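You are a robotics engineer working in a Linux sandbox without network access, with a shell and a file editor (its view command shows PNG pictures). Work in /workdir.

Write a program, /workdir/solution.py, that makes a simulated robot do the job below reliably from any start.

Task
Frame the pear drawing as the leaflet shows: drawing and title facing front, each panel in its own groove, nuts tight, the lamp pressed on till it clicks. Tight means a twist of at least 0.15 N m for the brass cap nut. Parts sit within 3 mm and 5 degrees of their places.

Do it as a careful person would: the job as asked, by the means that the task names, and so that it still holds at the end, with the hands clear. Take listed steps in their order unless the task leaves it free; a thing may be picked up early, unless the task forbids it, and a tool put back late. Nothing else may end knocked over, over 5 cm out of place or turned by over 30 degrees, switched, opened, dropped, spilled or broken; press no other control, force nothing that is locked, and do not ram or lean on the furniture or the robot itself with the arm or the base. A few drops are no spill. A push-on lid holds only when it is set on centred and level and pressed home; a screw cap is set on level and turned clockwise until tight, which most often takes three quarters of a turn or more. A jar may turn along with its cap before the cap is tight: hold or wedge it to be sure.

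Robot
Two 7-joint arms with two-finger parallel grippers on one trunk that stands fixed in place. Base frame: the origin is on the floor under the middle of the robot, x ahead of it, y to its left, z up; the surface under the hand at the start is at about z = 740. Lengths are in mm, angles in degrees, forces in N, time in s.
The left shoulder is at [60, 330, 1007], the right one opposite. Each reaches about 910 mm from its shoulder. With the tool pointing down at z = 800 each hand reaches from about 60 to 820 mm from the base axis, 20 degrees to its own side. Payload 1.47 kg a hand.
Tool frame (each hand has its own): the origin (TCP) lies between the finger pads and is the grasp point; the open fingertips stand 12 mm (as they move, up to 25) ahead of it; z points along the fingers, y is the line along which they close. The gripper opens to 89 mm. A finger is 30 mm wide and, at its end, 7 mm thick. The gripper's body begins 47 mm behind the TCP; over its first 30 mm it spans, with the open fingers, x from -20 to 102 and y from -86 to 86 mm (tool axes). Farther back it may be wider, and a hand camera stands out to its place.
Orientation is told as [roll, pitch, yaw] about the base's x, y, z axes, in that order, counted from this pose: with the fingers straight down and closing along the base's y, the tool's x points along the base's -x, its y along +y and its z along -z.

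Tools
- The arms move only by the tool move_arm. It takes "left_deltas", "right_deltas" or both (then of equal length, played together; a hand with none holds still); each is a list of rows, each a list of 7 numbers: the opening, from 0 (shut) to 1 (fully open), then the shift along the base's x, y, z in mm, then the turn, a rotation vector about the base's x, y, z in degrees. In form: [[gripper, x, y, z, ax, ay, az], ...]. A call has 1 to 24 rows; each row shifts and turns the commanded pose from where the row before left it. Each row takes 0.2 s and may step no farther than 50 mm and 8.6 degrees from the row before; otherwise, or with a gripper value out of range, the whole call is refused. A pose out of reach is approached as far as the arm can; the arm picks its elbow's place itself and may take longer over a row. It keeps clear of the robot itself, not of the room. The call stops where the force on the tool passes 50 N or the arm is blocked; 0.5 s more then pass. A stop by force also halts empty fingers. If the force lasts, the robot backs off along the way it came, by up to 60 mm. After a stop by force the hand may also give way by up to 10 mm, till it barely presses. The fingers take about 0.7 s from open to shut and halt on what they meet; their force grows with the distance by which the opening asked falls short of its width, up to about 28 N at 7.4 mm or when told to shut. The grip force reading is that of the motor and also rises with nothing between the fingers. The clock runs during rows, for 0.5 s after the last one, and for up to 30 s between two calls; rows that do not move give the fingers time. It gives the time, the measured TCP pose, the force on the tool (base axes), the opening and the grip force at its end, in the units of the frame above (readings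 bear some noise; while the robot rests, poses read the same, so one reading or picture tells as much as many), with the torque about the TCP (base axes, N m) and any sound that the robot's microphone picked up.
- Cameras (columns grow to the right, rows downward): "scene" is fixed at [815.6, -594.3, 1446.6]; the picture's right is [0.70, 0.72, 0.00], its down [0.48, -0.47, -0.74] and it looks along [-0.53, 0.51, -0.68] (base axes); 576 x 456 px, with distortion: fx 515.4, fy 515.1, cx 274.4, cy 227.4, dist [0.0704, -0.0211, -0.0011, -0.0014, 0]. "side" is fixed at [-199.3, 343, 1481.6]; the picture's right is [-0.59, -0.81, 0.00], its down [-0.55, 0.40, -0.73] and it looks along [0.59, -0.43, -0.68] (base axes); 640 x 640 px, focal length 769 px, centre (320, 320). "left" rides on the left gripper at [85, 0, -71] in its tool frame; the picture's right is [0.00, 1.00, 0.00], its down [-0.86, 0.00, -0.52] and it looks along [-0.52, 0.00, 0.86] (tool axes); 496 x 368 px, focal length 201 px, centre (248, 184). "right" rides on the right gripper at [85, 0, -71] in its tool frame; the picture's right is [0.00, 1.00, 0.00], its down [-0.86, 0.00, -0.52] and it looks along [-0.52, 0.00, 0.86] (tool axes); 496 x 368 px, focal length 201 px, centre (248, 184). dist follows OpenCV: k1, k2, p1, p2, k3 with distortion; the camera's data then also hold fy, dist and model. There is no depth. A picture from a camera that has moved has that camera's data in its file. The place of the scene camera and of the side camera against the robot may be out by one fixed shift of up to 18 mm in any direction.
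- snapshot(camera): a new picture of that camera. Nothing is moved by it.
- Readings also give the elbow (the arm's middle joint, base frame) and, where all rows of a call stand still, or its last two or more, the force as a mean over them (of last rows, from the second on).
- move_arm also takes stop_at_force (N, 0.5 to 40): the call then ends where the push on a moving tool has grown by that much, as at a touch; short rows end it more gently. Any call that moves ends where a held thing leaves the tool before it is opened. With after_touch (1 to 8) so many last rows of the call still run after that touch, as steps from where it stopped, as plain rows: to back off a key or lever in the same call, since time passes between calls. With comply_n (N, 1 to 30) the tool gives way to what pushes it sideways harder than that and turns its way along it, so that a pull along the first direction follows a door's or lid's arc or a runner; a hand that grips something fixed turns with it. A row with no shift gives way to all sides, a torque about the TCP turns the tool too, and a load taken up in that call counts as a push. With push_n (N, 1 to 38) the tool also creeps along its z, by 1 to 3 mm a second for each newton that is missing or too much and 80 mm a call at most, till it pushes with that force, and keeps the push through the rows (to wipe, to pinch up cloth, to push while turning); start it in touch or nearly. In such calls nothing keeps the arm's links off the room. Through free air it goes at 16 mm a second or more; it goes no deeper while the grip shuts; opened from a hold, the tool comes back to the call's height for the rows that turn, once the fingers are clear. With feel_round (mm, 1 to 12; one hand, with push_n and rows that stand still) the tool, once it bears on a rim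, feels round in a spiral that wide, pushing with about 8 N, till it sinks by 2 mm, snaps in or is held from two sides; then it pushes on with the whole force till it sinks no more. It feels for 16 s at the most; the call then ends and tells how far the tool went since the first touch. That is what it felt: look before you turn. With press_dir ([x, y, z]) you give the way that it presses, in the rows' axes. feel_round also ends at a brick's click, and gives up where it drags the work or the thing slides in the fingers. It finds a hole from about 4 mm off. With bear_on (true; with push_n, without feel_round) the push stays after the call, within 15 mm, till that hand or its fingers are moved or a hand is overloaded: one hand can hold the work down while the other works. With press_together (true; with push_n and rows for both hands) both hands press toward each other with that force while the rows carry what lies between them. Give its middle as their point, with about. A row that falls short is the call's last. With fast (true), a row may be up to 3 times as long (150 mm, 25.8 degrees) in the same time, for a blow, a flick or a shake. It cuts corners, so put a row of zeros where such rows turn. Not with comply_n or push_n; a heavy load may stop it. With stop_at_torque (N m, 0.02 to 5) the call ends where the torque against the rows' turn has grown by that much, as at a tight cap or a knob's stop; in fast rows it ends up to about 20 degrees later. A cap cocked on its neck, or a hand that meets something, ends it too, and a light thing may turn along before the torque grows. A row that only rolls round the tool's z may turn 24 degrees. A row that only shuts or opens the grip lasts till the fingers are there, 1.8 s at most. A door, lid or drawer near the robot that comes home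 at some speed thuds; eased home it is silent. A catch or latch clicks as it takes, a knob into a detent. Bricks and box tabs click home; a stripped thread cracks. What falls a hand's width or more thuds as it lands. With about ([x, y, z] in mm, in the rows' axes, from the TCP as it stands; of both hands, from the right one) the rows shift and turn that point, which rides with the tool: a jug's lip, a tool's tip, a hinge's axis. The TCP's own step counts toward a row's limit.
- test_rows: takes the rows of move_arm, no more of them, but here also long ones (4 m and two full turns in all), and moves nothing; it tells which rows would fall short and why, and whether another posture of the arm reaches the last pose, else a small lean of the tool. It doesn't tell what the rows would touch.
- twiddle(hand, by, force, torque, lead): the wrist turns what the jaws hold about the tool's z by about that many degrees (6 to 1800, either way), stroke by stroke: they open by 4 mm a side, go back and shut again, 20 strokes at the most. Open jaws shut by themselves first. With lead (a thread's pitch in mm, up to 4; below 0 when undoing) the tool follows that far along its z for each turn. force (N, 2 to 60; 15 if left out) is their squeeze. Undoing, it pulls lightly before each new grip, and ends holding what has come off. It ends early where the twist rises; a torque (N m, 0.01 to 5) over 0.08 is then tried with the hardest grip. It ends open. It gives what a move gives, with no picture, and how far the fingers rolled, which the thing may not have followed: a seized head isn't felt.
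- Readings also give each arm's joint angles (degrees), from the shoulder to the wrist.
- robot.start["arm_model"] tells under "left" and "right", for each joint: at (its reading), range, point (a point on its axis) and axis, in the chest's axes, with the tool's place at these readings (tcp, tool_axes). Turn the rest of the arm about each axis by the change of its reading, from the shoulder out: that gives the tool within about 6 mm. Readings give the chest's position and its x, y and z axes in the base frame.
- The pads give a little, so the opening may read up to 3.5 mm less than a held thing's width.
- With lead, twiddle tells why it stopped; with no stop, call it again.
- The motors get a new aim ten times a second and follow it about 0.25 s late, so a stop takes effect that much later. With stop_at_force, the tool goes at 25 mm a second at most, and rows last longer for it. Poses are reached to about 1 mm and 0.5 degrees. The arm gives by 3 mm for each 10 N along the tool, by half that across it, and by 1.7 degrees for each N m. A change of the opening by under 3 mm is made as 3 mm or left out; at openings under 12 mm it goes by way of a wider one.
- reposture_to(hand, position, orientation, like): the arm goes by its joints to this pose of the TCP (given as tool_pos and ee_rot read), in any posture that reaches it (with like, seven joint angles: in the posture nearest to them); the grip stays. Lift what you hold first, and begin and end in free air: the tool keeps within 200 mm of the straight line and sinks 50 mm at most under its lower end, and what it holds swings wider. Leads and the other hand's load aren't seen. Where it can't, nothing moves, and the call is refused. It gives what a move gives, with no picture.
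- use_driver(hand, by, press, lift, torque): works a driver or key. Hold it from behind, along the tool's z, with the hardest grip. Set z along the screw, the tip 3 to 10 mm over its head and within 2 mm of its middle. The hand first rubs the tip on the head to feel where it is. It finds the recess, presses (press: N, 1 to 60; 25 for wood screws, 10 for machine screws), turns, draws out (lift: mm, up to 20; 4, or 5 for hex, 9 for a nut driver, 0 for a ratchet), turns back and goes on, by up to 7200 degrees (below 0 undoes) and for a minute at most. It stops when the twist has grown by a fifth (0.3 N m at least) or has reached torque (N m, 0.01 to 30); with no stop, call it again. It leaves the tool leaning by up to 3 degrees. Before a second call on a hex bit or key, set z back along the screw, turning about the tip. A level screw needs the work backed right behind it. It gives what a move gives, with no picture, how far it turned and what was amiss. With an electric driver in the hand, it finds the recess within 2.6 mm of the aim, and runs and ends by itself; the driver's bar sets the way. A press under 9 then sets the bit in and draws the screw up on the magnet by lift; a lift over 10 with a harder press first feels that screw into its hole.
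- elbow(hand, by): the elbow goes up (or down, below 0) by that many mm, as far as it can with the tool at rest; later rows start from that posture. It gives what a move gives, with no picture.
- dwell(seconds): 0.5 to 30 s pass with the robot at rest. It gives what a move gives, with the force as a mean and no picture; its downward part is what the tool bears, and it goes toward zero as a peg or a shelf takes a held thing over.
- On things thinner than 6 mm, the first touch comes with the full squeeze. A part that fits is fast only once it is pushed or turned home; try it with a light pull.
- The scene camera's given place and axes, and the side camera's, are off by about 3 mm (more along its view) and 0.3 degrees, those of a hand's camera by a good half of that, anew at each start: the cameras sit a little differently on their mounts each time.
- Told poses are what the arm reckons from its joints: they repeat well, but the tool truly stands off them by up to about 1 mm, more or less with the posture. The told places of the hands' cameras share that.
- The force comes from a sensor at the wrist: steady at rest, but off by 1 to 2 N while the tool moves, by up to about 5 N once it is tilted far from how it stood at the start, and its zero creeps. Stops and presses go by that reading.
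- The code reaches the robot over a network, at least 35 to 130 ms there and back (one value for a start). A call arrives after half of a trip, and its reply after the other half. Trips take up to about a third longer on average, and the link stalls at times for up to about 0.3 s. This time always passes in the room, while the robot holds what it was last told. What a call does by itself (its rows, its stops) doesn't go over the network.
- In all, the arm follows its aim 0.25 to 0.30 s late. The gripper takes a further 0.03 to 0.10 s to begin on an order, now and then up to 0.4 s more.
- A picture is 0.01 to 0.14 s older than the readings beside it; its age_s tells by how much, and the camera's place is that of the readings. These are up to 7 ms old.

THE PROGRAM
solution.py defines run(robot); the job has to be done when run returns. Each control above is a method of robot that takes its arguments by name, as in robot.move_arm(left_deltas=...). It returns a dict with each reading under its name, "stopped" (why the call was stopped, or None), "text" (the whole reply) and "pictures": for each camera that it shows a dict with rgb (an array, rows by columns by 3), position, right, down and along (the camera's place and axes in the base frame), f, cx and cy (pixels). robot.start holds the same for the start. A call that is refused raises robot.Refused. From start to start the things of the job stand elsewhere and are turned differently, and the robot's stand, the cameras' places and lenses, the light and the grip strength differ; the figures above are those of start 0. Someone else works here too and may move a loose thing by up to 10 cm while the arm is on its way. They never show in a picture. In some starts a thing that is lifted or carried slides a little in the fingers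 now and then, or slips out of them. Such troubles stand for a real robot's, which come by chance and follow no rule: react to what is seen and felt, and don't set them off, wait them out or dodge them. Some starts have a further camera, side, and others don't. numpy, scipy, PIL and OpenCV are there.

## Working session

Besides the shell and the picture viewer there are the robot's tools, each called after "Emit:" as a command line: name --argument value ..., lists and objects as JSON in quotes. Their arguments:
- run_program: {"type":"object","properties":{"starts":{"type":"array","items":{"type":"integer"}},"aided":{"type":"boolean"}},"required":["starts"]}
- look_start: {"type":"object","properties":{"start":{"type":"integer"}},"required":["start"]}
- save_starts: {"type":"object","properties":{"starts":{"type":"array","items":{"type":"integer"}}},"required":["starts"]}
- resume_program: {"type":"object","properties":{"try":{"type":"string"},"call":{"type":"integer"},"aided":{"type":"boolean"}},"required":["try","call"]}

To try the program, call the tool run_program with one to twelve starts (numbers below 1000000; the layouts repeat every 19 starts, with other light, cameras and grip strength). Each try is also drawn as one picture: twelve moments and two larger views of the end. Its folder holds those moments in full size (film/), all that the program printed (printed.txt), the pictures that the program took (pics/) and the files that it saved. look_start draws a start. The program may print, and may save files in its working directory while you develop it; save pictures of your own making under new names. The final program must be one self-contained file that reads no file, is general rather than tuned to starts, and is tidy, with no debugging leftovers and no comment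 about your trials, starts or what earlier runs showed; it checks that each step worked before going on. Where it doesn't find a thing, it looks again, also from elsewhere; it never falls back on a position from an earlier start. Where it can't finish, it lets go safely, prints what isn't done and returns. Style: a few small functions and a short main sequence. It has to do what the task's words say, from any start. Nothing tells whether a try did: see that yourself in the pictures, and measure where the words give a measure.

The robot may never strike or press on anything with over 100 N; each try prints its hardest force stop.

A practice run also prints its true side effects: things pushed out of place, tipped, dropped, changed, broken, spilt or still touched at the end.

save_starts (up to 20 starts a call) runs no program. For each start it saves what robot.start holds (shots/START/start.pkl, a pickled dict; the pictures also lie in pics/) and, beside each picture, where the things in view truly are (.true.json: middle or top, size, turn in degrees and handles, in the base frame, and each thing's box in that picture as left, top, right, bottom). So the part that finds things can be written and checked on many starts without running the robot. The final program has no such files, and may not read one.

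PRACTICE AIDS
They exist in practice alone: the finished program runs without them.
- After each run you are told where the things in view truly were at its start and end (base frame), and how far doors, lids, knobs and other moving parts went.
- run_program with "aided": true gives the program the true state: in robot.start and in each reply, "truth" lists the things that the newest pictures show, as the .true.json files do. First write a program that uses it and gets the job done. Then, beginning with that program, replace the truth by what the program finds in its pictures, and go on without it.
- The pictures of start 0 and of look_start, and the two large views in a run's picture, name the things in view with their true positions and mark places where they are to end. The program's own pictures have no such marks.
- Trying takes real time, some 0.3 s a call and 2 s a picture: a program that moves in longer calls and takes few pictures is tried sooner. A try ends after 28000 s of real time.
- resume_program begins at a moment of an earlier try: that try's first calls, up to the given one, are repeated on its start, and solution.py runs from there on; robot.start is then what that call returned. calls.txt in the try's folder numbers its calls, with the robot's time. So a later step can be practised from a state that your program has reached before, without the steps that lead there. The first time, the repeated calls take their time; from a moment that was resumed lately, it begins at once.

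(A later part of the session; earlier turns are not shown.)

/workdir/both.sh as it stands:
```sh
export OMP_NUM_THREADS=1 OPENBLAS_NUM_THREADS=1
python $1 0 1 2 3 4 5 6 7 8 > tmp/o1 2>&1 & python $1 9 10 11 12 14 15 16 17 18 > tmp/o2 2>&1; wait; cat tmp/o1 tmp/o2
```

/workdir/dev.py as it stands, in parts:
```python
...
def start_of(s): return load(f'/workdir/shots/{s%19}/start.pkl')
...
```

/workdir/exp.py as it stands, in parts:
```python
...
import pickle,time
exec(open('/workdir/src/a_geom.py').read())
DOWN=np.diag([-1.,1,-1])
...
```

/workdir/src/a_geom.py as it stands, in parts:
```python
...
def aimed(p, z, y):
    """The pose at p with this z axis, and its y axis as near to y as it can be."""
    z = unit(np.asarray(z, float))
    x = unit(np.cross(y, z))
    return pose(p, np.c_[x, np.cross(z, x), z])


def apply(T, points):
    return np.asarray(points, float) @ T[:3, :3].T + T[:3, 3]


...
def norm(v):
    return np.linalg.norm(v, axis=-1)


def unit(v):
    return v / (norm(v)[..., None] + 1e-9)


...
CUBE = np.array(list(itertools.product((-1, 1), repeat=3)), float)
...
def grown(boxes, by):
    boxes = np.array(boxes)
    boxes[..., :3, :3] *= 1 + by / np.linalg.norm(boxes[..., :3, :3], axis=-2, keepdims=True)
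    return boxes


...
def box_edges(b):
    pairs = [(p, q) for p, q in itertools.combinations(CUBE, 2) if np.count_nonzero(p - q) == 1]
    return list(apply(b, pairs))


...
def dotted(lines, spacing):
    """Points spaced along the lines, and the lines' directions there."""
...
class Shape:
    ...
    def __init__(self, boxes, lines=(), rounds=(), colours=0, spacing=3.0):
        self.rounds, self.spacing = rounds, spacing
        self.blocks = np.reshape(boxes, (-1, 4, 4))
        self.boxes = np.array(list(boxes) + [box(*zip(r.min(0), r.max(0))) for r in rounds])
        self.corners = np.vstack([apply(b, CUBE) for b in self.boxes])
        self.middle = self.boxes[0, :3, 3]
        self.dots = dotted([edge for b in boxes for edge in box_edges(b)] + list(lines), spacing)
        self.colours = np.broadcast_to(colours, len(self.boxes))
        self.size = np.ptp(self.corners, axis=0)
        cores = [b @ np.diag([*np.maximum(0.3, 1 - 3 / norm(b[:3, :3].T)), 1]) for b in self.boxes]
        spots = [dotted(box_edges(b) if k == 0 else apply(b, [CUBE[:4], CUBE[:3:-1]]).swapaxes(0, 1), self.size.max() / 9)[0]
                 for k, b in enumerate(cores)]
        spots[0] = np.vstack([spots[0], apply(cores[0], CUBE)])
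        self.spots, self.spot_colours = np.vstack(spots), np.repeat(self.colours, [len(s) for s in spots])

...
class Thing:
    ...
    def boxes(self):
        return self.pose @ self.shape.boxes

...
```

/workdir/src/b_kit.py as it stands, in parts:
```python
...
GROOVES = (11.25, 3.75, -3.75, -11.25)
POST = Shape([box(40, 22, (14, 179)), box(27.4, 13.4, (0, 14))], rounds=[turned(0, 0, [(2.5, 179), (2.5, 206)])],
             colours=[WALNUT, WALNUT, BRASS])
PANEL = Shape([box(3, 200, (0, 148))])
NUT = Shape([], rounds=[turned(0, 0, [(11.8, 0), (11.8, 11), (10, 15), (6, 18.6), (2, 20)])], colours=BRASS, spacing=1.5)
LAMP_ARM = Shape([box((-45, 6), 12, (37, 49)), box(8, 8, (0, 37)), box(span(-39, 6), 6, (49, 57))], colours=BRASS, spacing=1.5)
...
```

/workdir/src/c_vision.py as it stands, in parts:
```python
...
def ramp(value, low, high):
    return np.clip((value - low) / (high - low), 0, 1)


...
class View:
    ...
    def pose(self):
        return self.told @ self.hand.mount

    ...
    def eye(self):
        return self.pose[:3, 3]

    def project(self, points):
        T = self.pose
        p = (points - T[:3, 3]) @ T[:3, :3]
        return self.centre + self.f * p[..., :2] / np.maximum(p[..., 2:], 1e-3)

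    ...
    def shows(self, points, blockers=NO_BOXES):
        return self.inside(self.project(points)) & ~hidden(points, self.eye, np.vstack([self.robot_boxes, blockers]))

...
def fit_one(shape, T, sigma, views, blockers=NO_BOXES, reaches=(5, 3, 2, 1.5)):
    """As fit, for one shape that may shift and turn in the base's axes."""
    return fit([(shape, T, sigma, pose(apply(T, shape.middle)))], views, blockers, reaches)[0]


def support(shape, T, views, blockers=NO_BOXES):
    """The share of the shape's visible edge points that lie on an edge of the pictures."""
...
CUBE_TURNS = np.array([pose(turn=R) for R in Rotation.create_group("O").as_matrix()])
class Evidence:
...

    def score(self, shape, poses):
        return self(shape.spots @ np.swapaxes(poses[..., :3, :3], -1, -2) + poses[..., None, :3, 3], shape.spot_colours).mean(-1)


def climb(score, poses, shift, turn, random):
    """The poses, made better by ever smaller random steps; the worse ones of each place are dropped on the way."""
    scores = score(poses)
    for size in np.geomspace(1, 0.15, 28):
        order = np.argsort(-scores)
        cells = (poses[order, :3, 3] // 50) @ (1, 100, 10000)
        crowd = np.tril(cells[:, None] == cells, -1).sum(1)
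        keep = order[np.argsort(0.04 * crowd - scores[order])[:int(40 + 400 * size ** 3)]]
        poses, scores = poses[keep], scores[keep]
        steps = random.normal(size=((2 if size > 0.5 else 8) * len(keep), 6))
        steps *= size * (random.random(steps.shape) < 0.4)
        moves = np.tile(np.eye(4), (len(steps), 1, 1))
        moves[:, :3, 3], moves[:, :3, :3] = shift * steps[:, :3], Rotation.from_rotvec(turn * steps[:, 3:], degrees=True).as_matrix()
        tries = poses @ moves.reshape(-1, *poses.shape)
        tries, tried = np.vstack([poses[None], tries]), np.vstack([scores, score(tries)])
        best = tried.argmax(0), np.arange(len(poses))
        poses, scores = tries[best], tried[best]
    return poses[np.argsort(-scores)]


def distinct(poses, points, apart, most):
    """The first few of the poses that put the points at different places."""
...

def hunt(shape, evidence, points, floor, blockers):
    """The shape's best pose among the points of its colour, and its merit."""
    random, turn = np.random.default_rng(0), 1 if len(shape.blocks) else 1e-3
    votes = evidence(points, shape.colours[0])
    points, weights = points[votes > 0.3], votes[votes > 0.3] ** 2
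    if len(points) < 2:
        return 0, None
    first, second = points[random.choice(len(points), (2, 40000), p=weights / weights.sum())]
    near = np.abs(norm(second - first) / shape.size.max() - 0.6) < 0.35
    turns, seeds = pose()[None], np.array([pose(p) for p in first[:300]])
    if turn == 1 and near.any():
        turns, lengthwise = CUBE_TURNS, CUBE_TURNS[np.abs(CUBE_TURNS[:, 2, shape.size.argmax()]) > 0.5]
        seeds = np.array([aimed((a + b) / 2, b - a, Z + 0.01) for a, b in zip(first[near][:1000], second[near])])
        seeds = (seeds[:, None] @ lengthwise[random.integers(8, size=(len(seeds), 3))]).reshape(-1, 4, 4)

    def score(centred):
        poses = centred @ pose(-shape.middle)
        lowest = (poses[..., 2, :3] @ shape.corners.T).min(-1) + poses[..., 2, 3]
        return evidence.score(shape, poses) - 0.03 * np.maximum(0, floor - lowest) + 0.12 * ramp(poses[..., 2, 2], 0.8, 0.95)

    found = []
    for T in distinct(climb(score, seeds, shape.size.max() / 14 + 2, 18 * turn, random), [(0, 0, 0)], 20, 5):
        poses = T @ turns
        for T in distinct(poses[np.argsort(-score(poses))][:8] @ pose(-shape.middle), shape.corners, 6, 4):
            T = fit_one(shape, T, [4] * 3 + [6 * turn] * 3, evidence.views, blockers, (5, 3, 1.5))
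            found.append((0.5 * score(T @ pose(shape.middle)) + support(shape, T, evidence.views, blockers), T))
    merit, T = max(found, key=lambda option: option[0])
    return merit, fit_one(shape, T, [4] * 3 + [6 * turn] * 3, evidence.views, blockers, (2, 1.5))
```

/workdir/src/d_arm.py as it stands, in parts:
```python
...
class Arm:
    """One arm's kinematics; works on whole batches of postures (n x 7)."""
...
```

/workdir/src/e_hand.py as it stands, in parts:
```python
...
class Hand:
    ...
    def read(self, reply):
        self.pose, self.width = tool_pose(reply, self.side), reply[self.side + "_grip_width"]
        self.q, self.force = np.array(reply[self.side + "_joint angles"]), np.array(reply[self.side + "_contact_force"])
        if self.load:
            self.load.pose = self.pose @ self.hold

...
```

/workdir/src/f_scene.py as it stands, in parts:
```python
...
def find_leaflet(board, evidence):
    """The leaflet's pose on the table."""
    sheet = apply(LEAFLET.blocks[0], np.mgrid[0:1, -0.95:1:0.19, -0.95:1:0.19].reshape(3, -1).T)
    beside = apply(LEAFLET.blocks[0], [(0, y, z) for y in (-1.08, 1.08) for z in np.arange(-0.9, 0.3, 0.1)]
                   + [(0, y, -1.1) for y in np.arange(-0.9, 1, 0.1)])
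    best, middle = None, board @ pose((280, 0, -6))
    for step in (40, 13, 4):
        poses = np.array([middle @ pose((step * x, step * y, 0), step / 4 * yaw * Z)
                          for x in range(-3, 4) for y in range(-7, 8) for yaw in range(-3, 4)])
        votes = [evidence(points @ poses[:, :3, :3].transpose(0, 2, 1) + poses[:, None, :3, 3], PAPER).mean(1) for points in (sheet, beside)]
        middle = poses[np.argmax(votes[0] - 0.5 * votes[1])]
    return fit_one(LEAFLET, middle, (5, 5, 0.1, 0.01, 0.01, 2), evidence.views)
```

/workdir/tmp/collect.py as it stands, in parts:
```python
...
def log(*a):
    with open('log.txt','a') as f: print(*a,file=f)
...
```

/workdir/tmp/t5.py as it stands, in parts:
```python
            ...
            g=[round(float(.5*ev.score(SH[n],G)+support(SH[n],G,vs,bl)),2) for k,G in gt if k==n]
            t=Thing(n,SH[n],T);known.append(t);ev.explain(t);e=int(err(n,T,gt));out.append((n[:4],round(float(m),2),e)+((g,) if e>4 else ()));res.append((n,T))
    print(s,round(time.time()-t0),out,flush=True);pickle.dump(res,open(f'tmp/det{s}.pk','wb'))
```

View /workdir/tmp/m1.png

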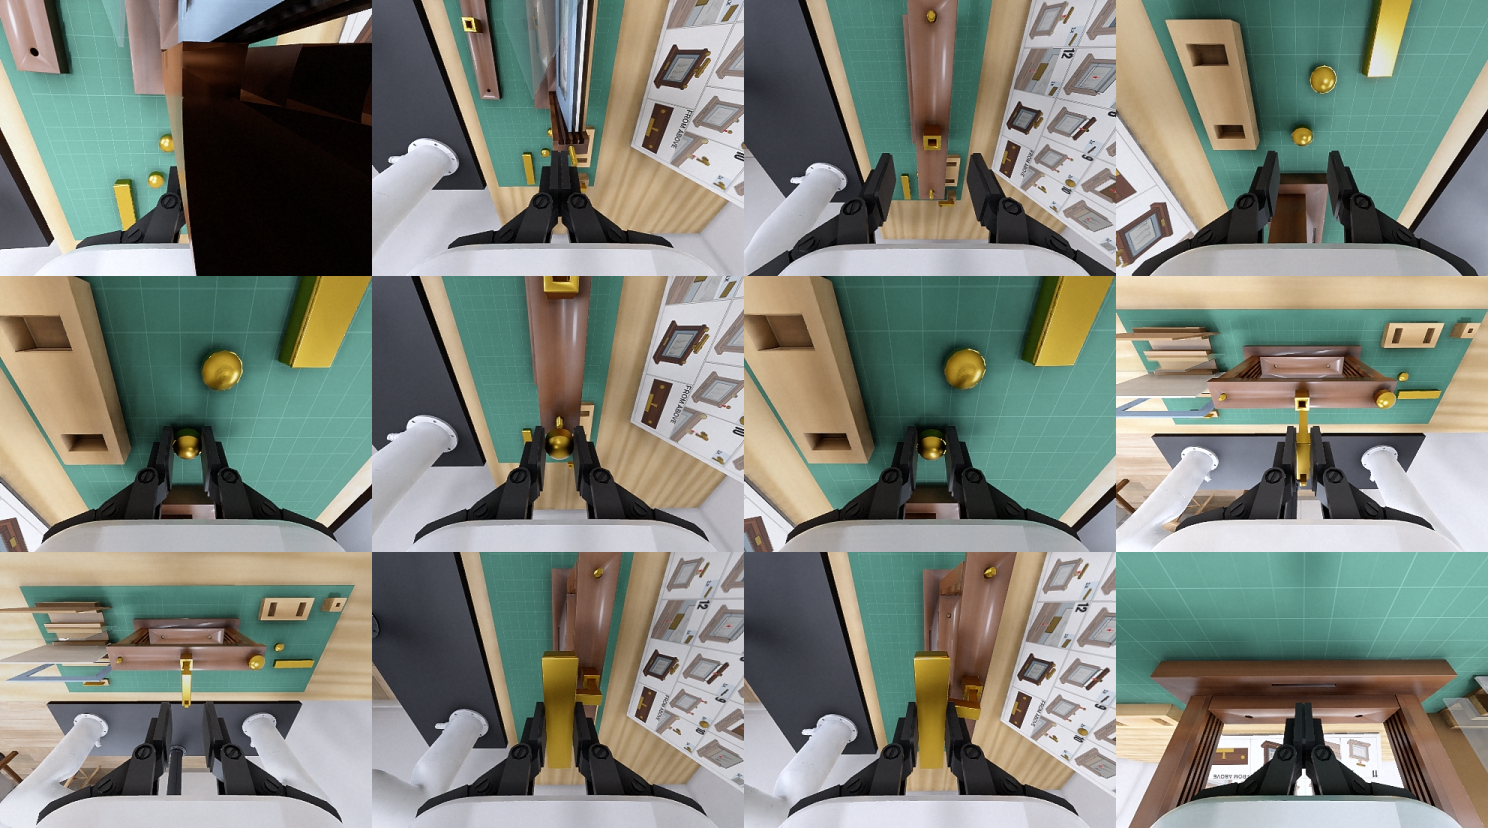

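```bash
cd /workdir; python - <<'EOF'
s=open('src/b_kit.py').read()
s=s.replace("[(11.8, 0), (11.8, 11), (10, 15), (6, 18.6), (2, 20)]","[(11.8, 0), (11.8, 9), (9.5, 14.5), (6, 18.3), (2, 20)]")
open('src/b_kit.py','w').write(s)
s=open('src/a_geom.py').read()
s=s.replace('''        self.spots, self.spot_colours =''','''        self.beyond = apply(grown(self.boxes[0], 6), np.vstack([CUBE, dotted(box_edges(pose()), 0.6)[0]]))
        self.spots, self.spot_colours =''')
open('src/a_geom.py','w').write(s)
s=open('src/c_vision.py').read()
a=s.index("    def score(self, shape, poses):");b=s.index("def climb(")
s=s[:a]+'''    def score(self, shape, poses):
        """How well the shape's colours show within it, and not beyond."""
        votes = self(apply(poses, np.vstack([shape.spots, shape.beyond])), np.r_[shape.spot_colours, [shape.colours[0]] * len(shape.beyond)])
        return votes[..., :len(shape.spots)].mean(-1) - 0.3 * np.maximum(votes[..., len(shape.spots):], -0.5).mean(-1)


def grooviness(T, views, blockers):
    """Above 0 where a post's +y face shows grooves, below 0 where it shows none, 0 where it isn't seen."""
    marks = np.array([[(x + dx, 11, z) for dx in (-3.75, 0, 3.75)] for x in GROOVES for z in range(25, 170, 10)])
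    total, weight = 0, 0.3
    for view in views:
        points = apply(T, marks[:, 1] + (0, 0.5, 0))
        rays = view.eye - points
        sharp = unit(rays) @ T[:3, 1] * view.f / norm(rays) * view.shows(points, blockers)
        share = ramp(sharp, 0.3, 0.6) / len(points)
        shade = np.log(8 + cv2.remap(view.image[..., 0], view.project(apply(T, marks)).astype(np.float32), None, cv2.INTER_LINEAR))
        total, weight = total + share @ (shade @ (0.5, -1, 0.5)), weight + share.sum()
    return np.clip((total - 0.03 * (weight - 0.3)) / weight, -0.05, 0.05) * 20


'''+s[b:]
a=s.index("def hunt(")
s=s[:a]+'''def hunt(shape, evidence, points, floor, blockers):
    """The shape's best pose among the points of its colour, and its merit."""
    random, turn = np.random.default_rng(0), 1 if len(shape.blocks) else 1e-3
    votes = evidence(points, shape.colours[0])
    points, weights = points[votes > 0.3], votes[votes > 0.3] ** 2
    if len(points) < 2:
        return 0, None
    first, second = points[random.choice(len(points), (2, 40000), p=weights / weights.sum())]
    near = np.abs(norm(second - first) / shape.size.max() - 0.6) < 0.35
    seeds, lengthwise = np.array([pose(p) for p in first[:300]]), np.eye(3)[shape.size.argmax()]
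    if turn == 1 and near.any():
        turns = CUBE_TURNS[np.abs(CUBE_TURNS[:, 2, :3] @ lengthwise) > 0.5]
        seeds = np.array([aimed((a + b) / 2, b - a, Z + 0.01) for a, b in zip(first[near][:1000], second[near])])
        seeds = (seeds[:, None] @ turns[random.integers(8, size=(len(seeds), 3))]).reshape(-1, 4, 4)

    def score(centred):
        poses = centred @ pose(-shape.middle)
        sunk = np.maximum(0, floor - apply(poses, shape.corners)[..., 2].min(-1))
        return evidence.score(shape, poses) - 0.03 * sunk + 0.12 * ramp(poses[..., 2, 2], 0.8, 0.95)

    def fitted(T, reaches):
        T = fit_one(shape, T, [4] * 3 + [6 * turn] * 3, evidence.views, blockers, reaches)
        grooves = 0.1 * grooviness(T, evidence.views, blockers) if shape is POST else 0
        return 0.5 * score(T @ pose(shape.middle)) + support(shape, T, evidence.views, blockers) + grooves, T

    def best(options):
        return max(options, key=lambda option: option[0])

    rough = distinct(climb(score, seeds, shape.size.max() / 14 + 2, 18 * turn, random), [(0, 0, 0)], 12, 7)
    merit, T = best([fitted(T @ pose(-shape.middle), (5, 3, 1.5)) for T in rough])
    if turn == 1:
        flips = [pose(), pose(turn=180 * np.roll(lengthwise, 1))]
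        rolls = [pose(shape.middle) @ flip @ pose(turn=roll * lengthwise) @ pose(-shape.middle) for roll in range(0, 360, 30) for flip in flips]
        merit, T = best([fitted(T @ roll, (4, 2, 1.5)) for roll in rolls])
    return fitted(T, (2, 1.5))
'''
open('src/c_vision.py','w').write(s)
s=open('src/a_geom.py').read()
s=s.replace("return np.asarray(points, float) @ T[:3, :3].T + T[:3, 3]","""points = np.asarray(points, float) @ np.swapaxes(T[..., :3, :3], -1, -2)
    return points + (T[:3, 3] if T.ndim == 2 else T[..., None, :3, 3])""")
open('src/a_geom.py','w').write(s)
s=open('src/f_scene.py').read()
s=s.replace("points @ poses[:, :3, :3].transpose(0, 2, 1) + poses[:, None, :3, 3]","apply(poses, points)")
open('src/f_scene.py','w').write(s)
s=open('tmp/t5.py').read()
s=s.replace("+((g,) if e>4 else ()))","+((round(float(grooviness(T,vs,bl)),1),round(float(grooviness(T@pose(turn=180*Z),vs,bl)),1)) if n=='post' else (int(T[2,3]),) if n=='nut' else ()))")
open('tmp/t5.py','w').write(s)
EOF
bash both.sh tmp/t5.py
```

```text
0 20 [('long', 1.17, 0), ('shor', 1.22, 0), ('post', 1.16, 0, 0.0, -0.4), ('post', 1.14, 0, 1.0, 0.0), ('pict', 1.28, 2), ('nut', 0.95, 6, 752), ('nut', 0.96, 1, 747)]
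1 19 [('long', 1.26, 0), ('shor', 1.22, 0), ('post', 1.14, 0, 0.0, -0.5), ('post', 1.11, 8, 1.0, 0.0), ('pict', 1.26, 0), ('nut', 1.0, 3, 748), ('nut', 0.95, 2, 747)]
2 20 [('long', 1.25, 0), ('shor', 1.15, 0), ('post', 1.09, 117, 1.0, 0.0), ('post', 1.03, 0, 0.0, -0.5), ('pict', 1.3, 6), ('nut', 0.89, 4, 750), ('nut', 0.86, 4, 750)]
3 23 [('long', 1.26, 0), ('post', 1.27, 14, 1.0, 0.0), ('shor', 1.29, 0), ('post', 1.2, 0, 0.0, -0.4), ('pict', 1.15, 0), ('nut', 0.79, 4, 743), ('nut', 0.7, 167, 750)]
4 22 [('long', 1.21, 0), ('post', 1.15, 24, 0.8, -0.0), ('shor', 1.17, 1), ('post', 1.04, 0, 0.0, -0.4), ('pict', 1.23, 0), ('nut', 0.89, 3, 749), ('nut', 0.85, 3, 748)]
5 19 [('long', 1.22, 0), ('shor', 1.26, 0), ('post', 1.13, 0, 1.0, 0.0), ('post', 0.9, 12, 0.0, -0.2), ('pict', 1.2, 6), ('nut', 0.94, 4, 750), ('nut', 0.94, 2, 747)]
6 21 [('long', 1.3, 0), ('shor', 1.27, 0), ('post', 1.2, 0, 0.0, -0.1), ('post', 1.18, 0, 0.0, -0.5), ('pict', 1.3, 0), ('nut', 0.99, 3, 749), ('nut', 0.95, 5, 751)]
7 22 [('shor', 1.33, 0), ('long', 1.15, 0), ('post', 1.15, 21, 0.0, -0.4), ('post', 1.11, 0, 0.0, -0.5), ('pict', 1.35, 0), ('nut', 0.99, 2, 747), ('nut', 0.63, 577, 781)]
8 22 [('long', 1.29, 0), ('post', 1.19, 0, 1.0, -0.0), ('shor', 1.21, 0), ('post', 1.12, 0, 0.0, -0.4), ('pict', 1.28, 1), ('nut', 0.99, 6, 752), ('nut', 0.94, 2, 747)]
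9 20 [('long', 1.31, 0), ('shor', 1.35, 0), ('post', 1.25, 0, 1.0, 0.0), ('post', 1.21, 0, 0.0, -0.3), ('pict', 1.28, 0), ('nut', 1.01, 5, 751), ('nut', 1.03, 1, 747)]
10 19 [('long', 1.23, 0), ('shor', 1.22, 0), ('post', 1.17, 0, 0.0, -0.5), ('post', 1.05, 0, 0.9, -0.1), ('pict', 1.23, 0), ('nut', 0.98, 2, 747), ('nut', 0.97, 5, 751)]
11 21 [('long', 1.2, 0), ('shor', 1.2, 0), ('post', 1.16, 0, 0.0, -0.4), ('post', 1.12, 0, 0.0, 0.0), ('pict', 1.29, 0), ('nut', 1.03, 4, 749), ('nut', 0.92, 5, 751)]
12 21 [('long', 1.15, 0), ('shor', 1.22, 0), ('post', 1.08, 0, 0.1, 0.0), ('post', 1.07, 0, 0.0, -0.5), ('pict', 1.28, 4), ('nut', 0.99, 3, 749), ('nut', 0.89, 4, 750)]
14 21 [('long', 1.21, 0), ('shor', 1.3, 0), ('post', 1.13, 0, 0.0, -0.0), ('post', 0.98, 0, 0.0, -0.4), ('pict', 1.35, 0), ('nut', 1.05, 3, 749), ('nut', 1.01, 3, 749)]
15 20 [('long', 1.26, 0), ('shor', 1.23, 0), ('post', 1.17, 0, 0.0, -0.4), ('post', 1.15, 0, 0.0, -0.4), ('pict', 1.28, 0), ('nut', 0.92, 5, 751), ('nut', 0.92, 2, 748)]
16 21 [('long', 1.33, 0), ('shor', 1.33, 0), ('post', 1.15, 0, 0.0, 0.0), ('post', 1.16, 0, 1.0, -0.1), ('pict', 1.36, 0), ('nut', 1.07, 4, 750), ('nut', 1.04, 0, 745)]
17 23 [('long', 1.33, 0), ('post', 1.28, 0, 0.0, -0.1), ('shor', 1.3, 0), ('post', 1.17, 0, 0.0, -0.4), ('pict', 1.27, 0), ('nut', 1.02, 4, 750), ('nut', 0.95, 5, 751)]
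18 20 [('long', 1.26, 0), ('shor', 1.32, 0), ('post', 1.1, 0, 0.0, 0.0), ('post', 0.83, 14, 0.1, -0.0), ('pict', 1.32, 0), ('nut', 0.96, 4, 750), ('nut', 0.91, 5, 751)]
```

```bash
cd /workdir; for r in 013 014 015 017 018 019; do echo == $r; grep -i -E "grip|shut|w=|twid" runs/${r}_*/log.txt | cut -c1-220 | head -8; done; head -c 1500 runs/015_*/log.txt; python -c "
exec(open('dev.py').read())
a=Arm(start_of(0),'left');print(a.range,a.points,a.axes,a.tool)"
```

```text
== 013
== 014
left_grip_width: 88.8
right_grip_width: 40.4
 grip [-1.7, 1.1, 0.5] [-0.1, -0.1, 0.1]
 grip [-1.0, 0.9, -0.3] [-0.1, -0.1, 0.1]
 grip [-2.6, 1.2, -0.4] [-0.1, -0.1, 0.1]
== 015
== 017
left_grip_width: 88.8
left_grip_width: 88.8
== 018
== 019
l panel aim [468.5, 240.0, 908.6] at [468.8, 239.2, 908.8] [-0.1, 0.0, 90.0] F [0.4, -0.8, 0.5] M [0.07, -0.04, 0.0] w 2.8 25.2  {}
l panel try (0, 0) aim [416.3, -45.0, 1078.6] at [416.1, -44.2, 1078.5] [-0.1, 0.0, 90.0] F [0.3, -0.4, -0.1] M [0.05, 0.04, 0.01] w 2.8 25.3  {}
l down aim [416.3, -45.0, 958.5] at [416.3, -45.7, 958.7] [0.2, 0.3, 90.0] F [0.6, 0.5, 0.0] M [-0.05, 0.05, 0.02] w 2.8 25.4  {}
l open aim [416.3, -45.0, 958.5] at [416.8, -45.2, 958.8] [0.3, -0.4, 90.0] F [0.3, -0.1, 0.7] M [0.02, 0.02, 0.02] w 22.0 0.0  {}
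l panel aim [378.5, 240.0, 908.6] at [379.1, 239.7, 908.9] [0.0, 0.0, 90.0] F [0.3, 0.2, 0.7] M [0.04, -0.06, -0.01] w 2.8 24.7  {}
l panel try (0, 0) aim [408.7, -45.0, 1078.6] at [409.2, -44.7, 1079.1] [0.0, 0.0, 90.3] F [-0.1, -0.1, -0.3] M [0.0, 0.01, 0.01] w 2.8 25.0  {}
l down aim [408.7, -45.0, 958.5] at [409.0, -44.6, 957.9] [-0.3, 0.3, 89.9] F [0.0, -0.6, -0.1] M [0.08, 0.06, 0.04] w 2.8 25.2  {}
l open aim [408.7, -45.0, 958.5] at [408.3, -45.3, 957.7] [0.1, 0.0, 89.9] F [0.0, 0.0, 0.2] M [0.01, 0.01, 0.02] w 22.0 0.1  {}
l panel aim [338.0, 240.0, 908.6] at [338.2, 240.2, 909.0] [0.2, -0.2, 89.9] F [-0.2, 0.2, 1.2] M [0.11, 0.02, 0.03] w 2.8 24.9  {}
l panel try (0, 0) aim [401.2, -45.0, 1078.6] at [401.5, -45.1, 1078.4] [-0.3, -0.3, 90.3] F [0.2, -0.3, 0.3] M [0.04, 0.05, 0.0] w 2.8 25.0  {}
l down aim [401.3, -45.0, 958.5] at [401.7, -44.8, 958.3] [0.1, 0.0, 90.3] F [-0.2, -0.2, 0.2] M [0.02, -0.05, 0.01] w 2.8 24.5  {}
l open aim [40[[-175.  175.]
 [-116.  118.]
 [-175.  175.]
 [  -3.  181.]
 [-175.  175.]
 [ -95.  178.]
 [-175.  175.]] [[  59.97  329.92 1006.9 ]
 [  59.97  329.92 1006.9 ]
 [ -14.76  389.29 1283.9 ]
 [  31.25  370.21 1300.4 ]
 [ 351.61  226.34 1302.8 ]
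 [ 351.61  226.34 1302.8 ]
 [ 420.32  193.87 1205.8 ]] [[ 0.    0.   -1.  ]
 [ 0.62  0.78  0.  ]
 [ 0.25 -0.2  -0.95]
 [ 0.41  0.91 -0.08]
 [-0.88  0.42  0.21]
 [ 0.43  0.9  -0.  ]
 [-0.    0.    1.  ]] [[  -1.     -0.      0.    420.32]
 [  -0.      1.     -0.    193.77]
 [  -0.     -0.     -1.   1056.  ]
 [   0.      0.      0.      1.  ]]
```

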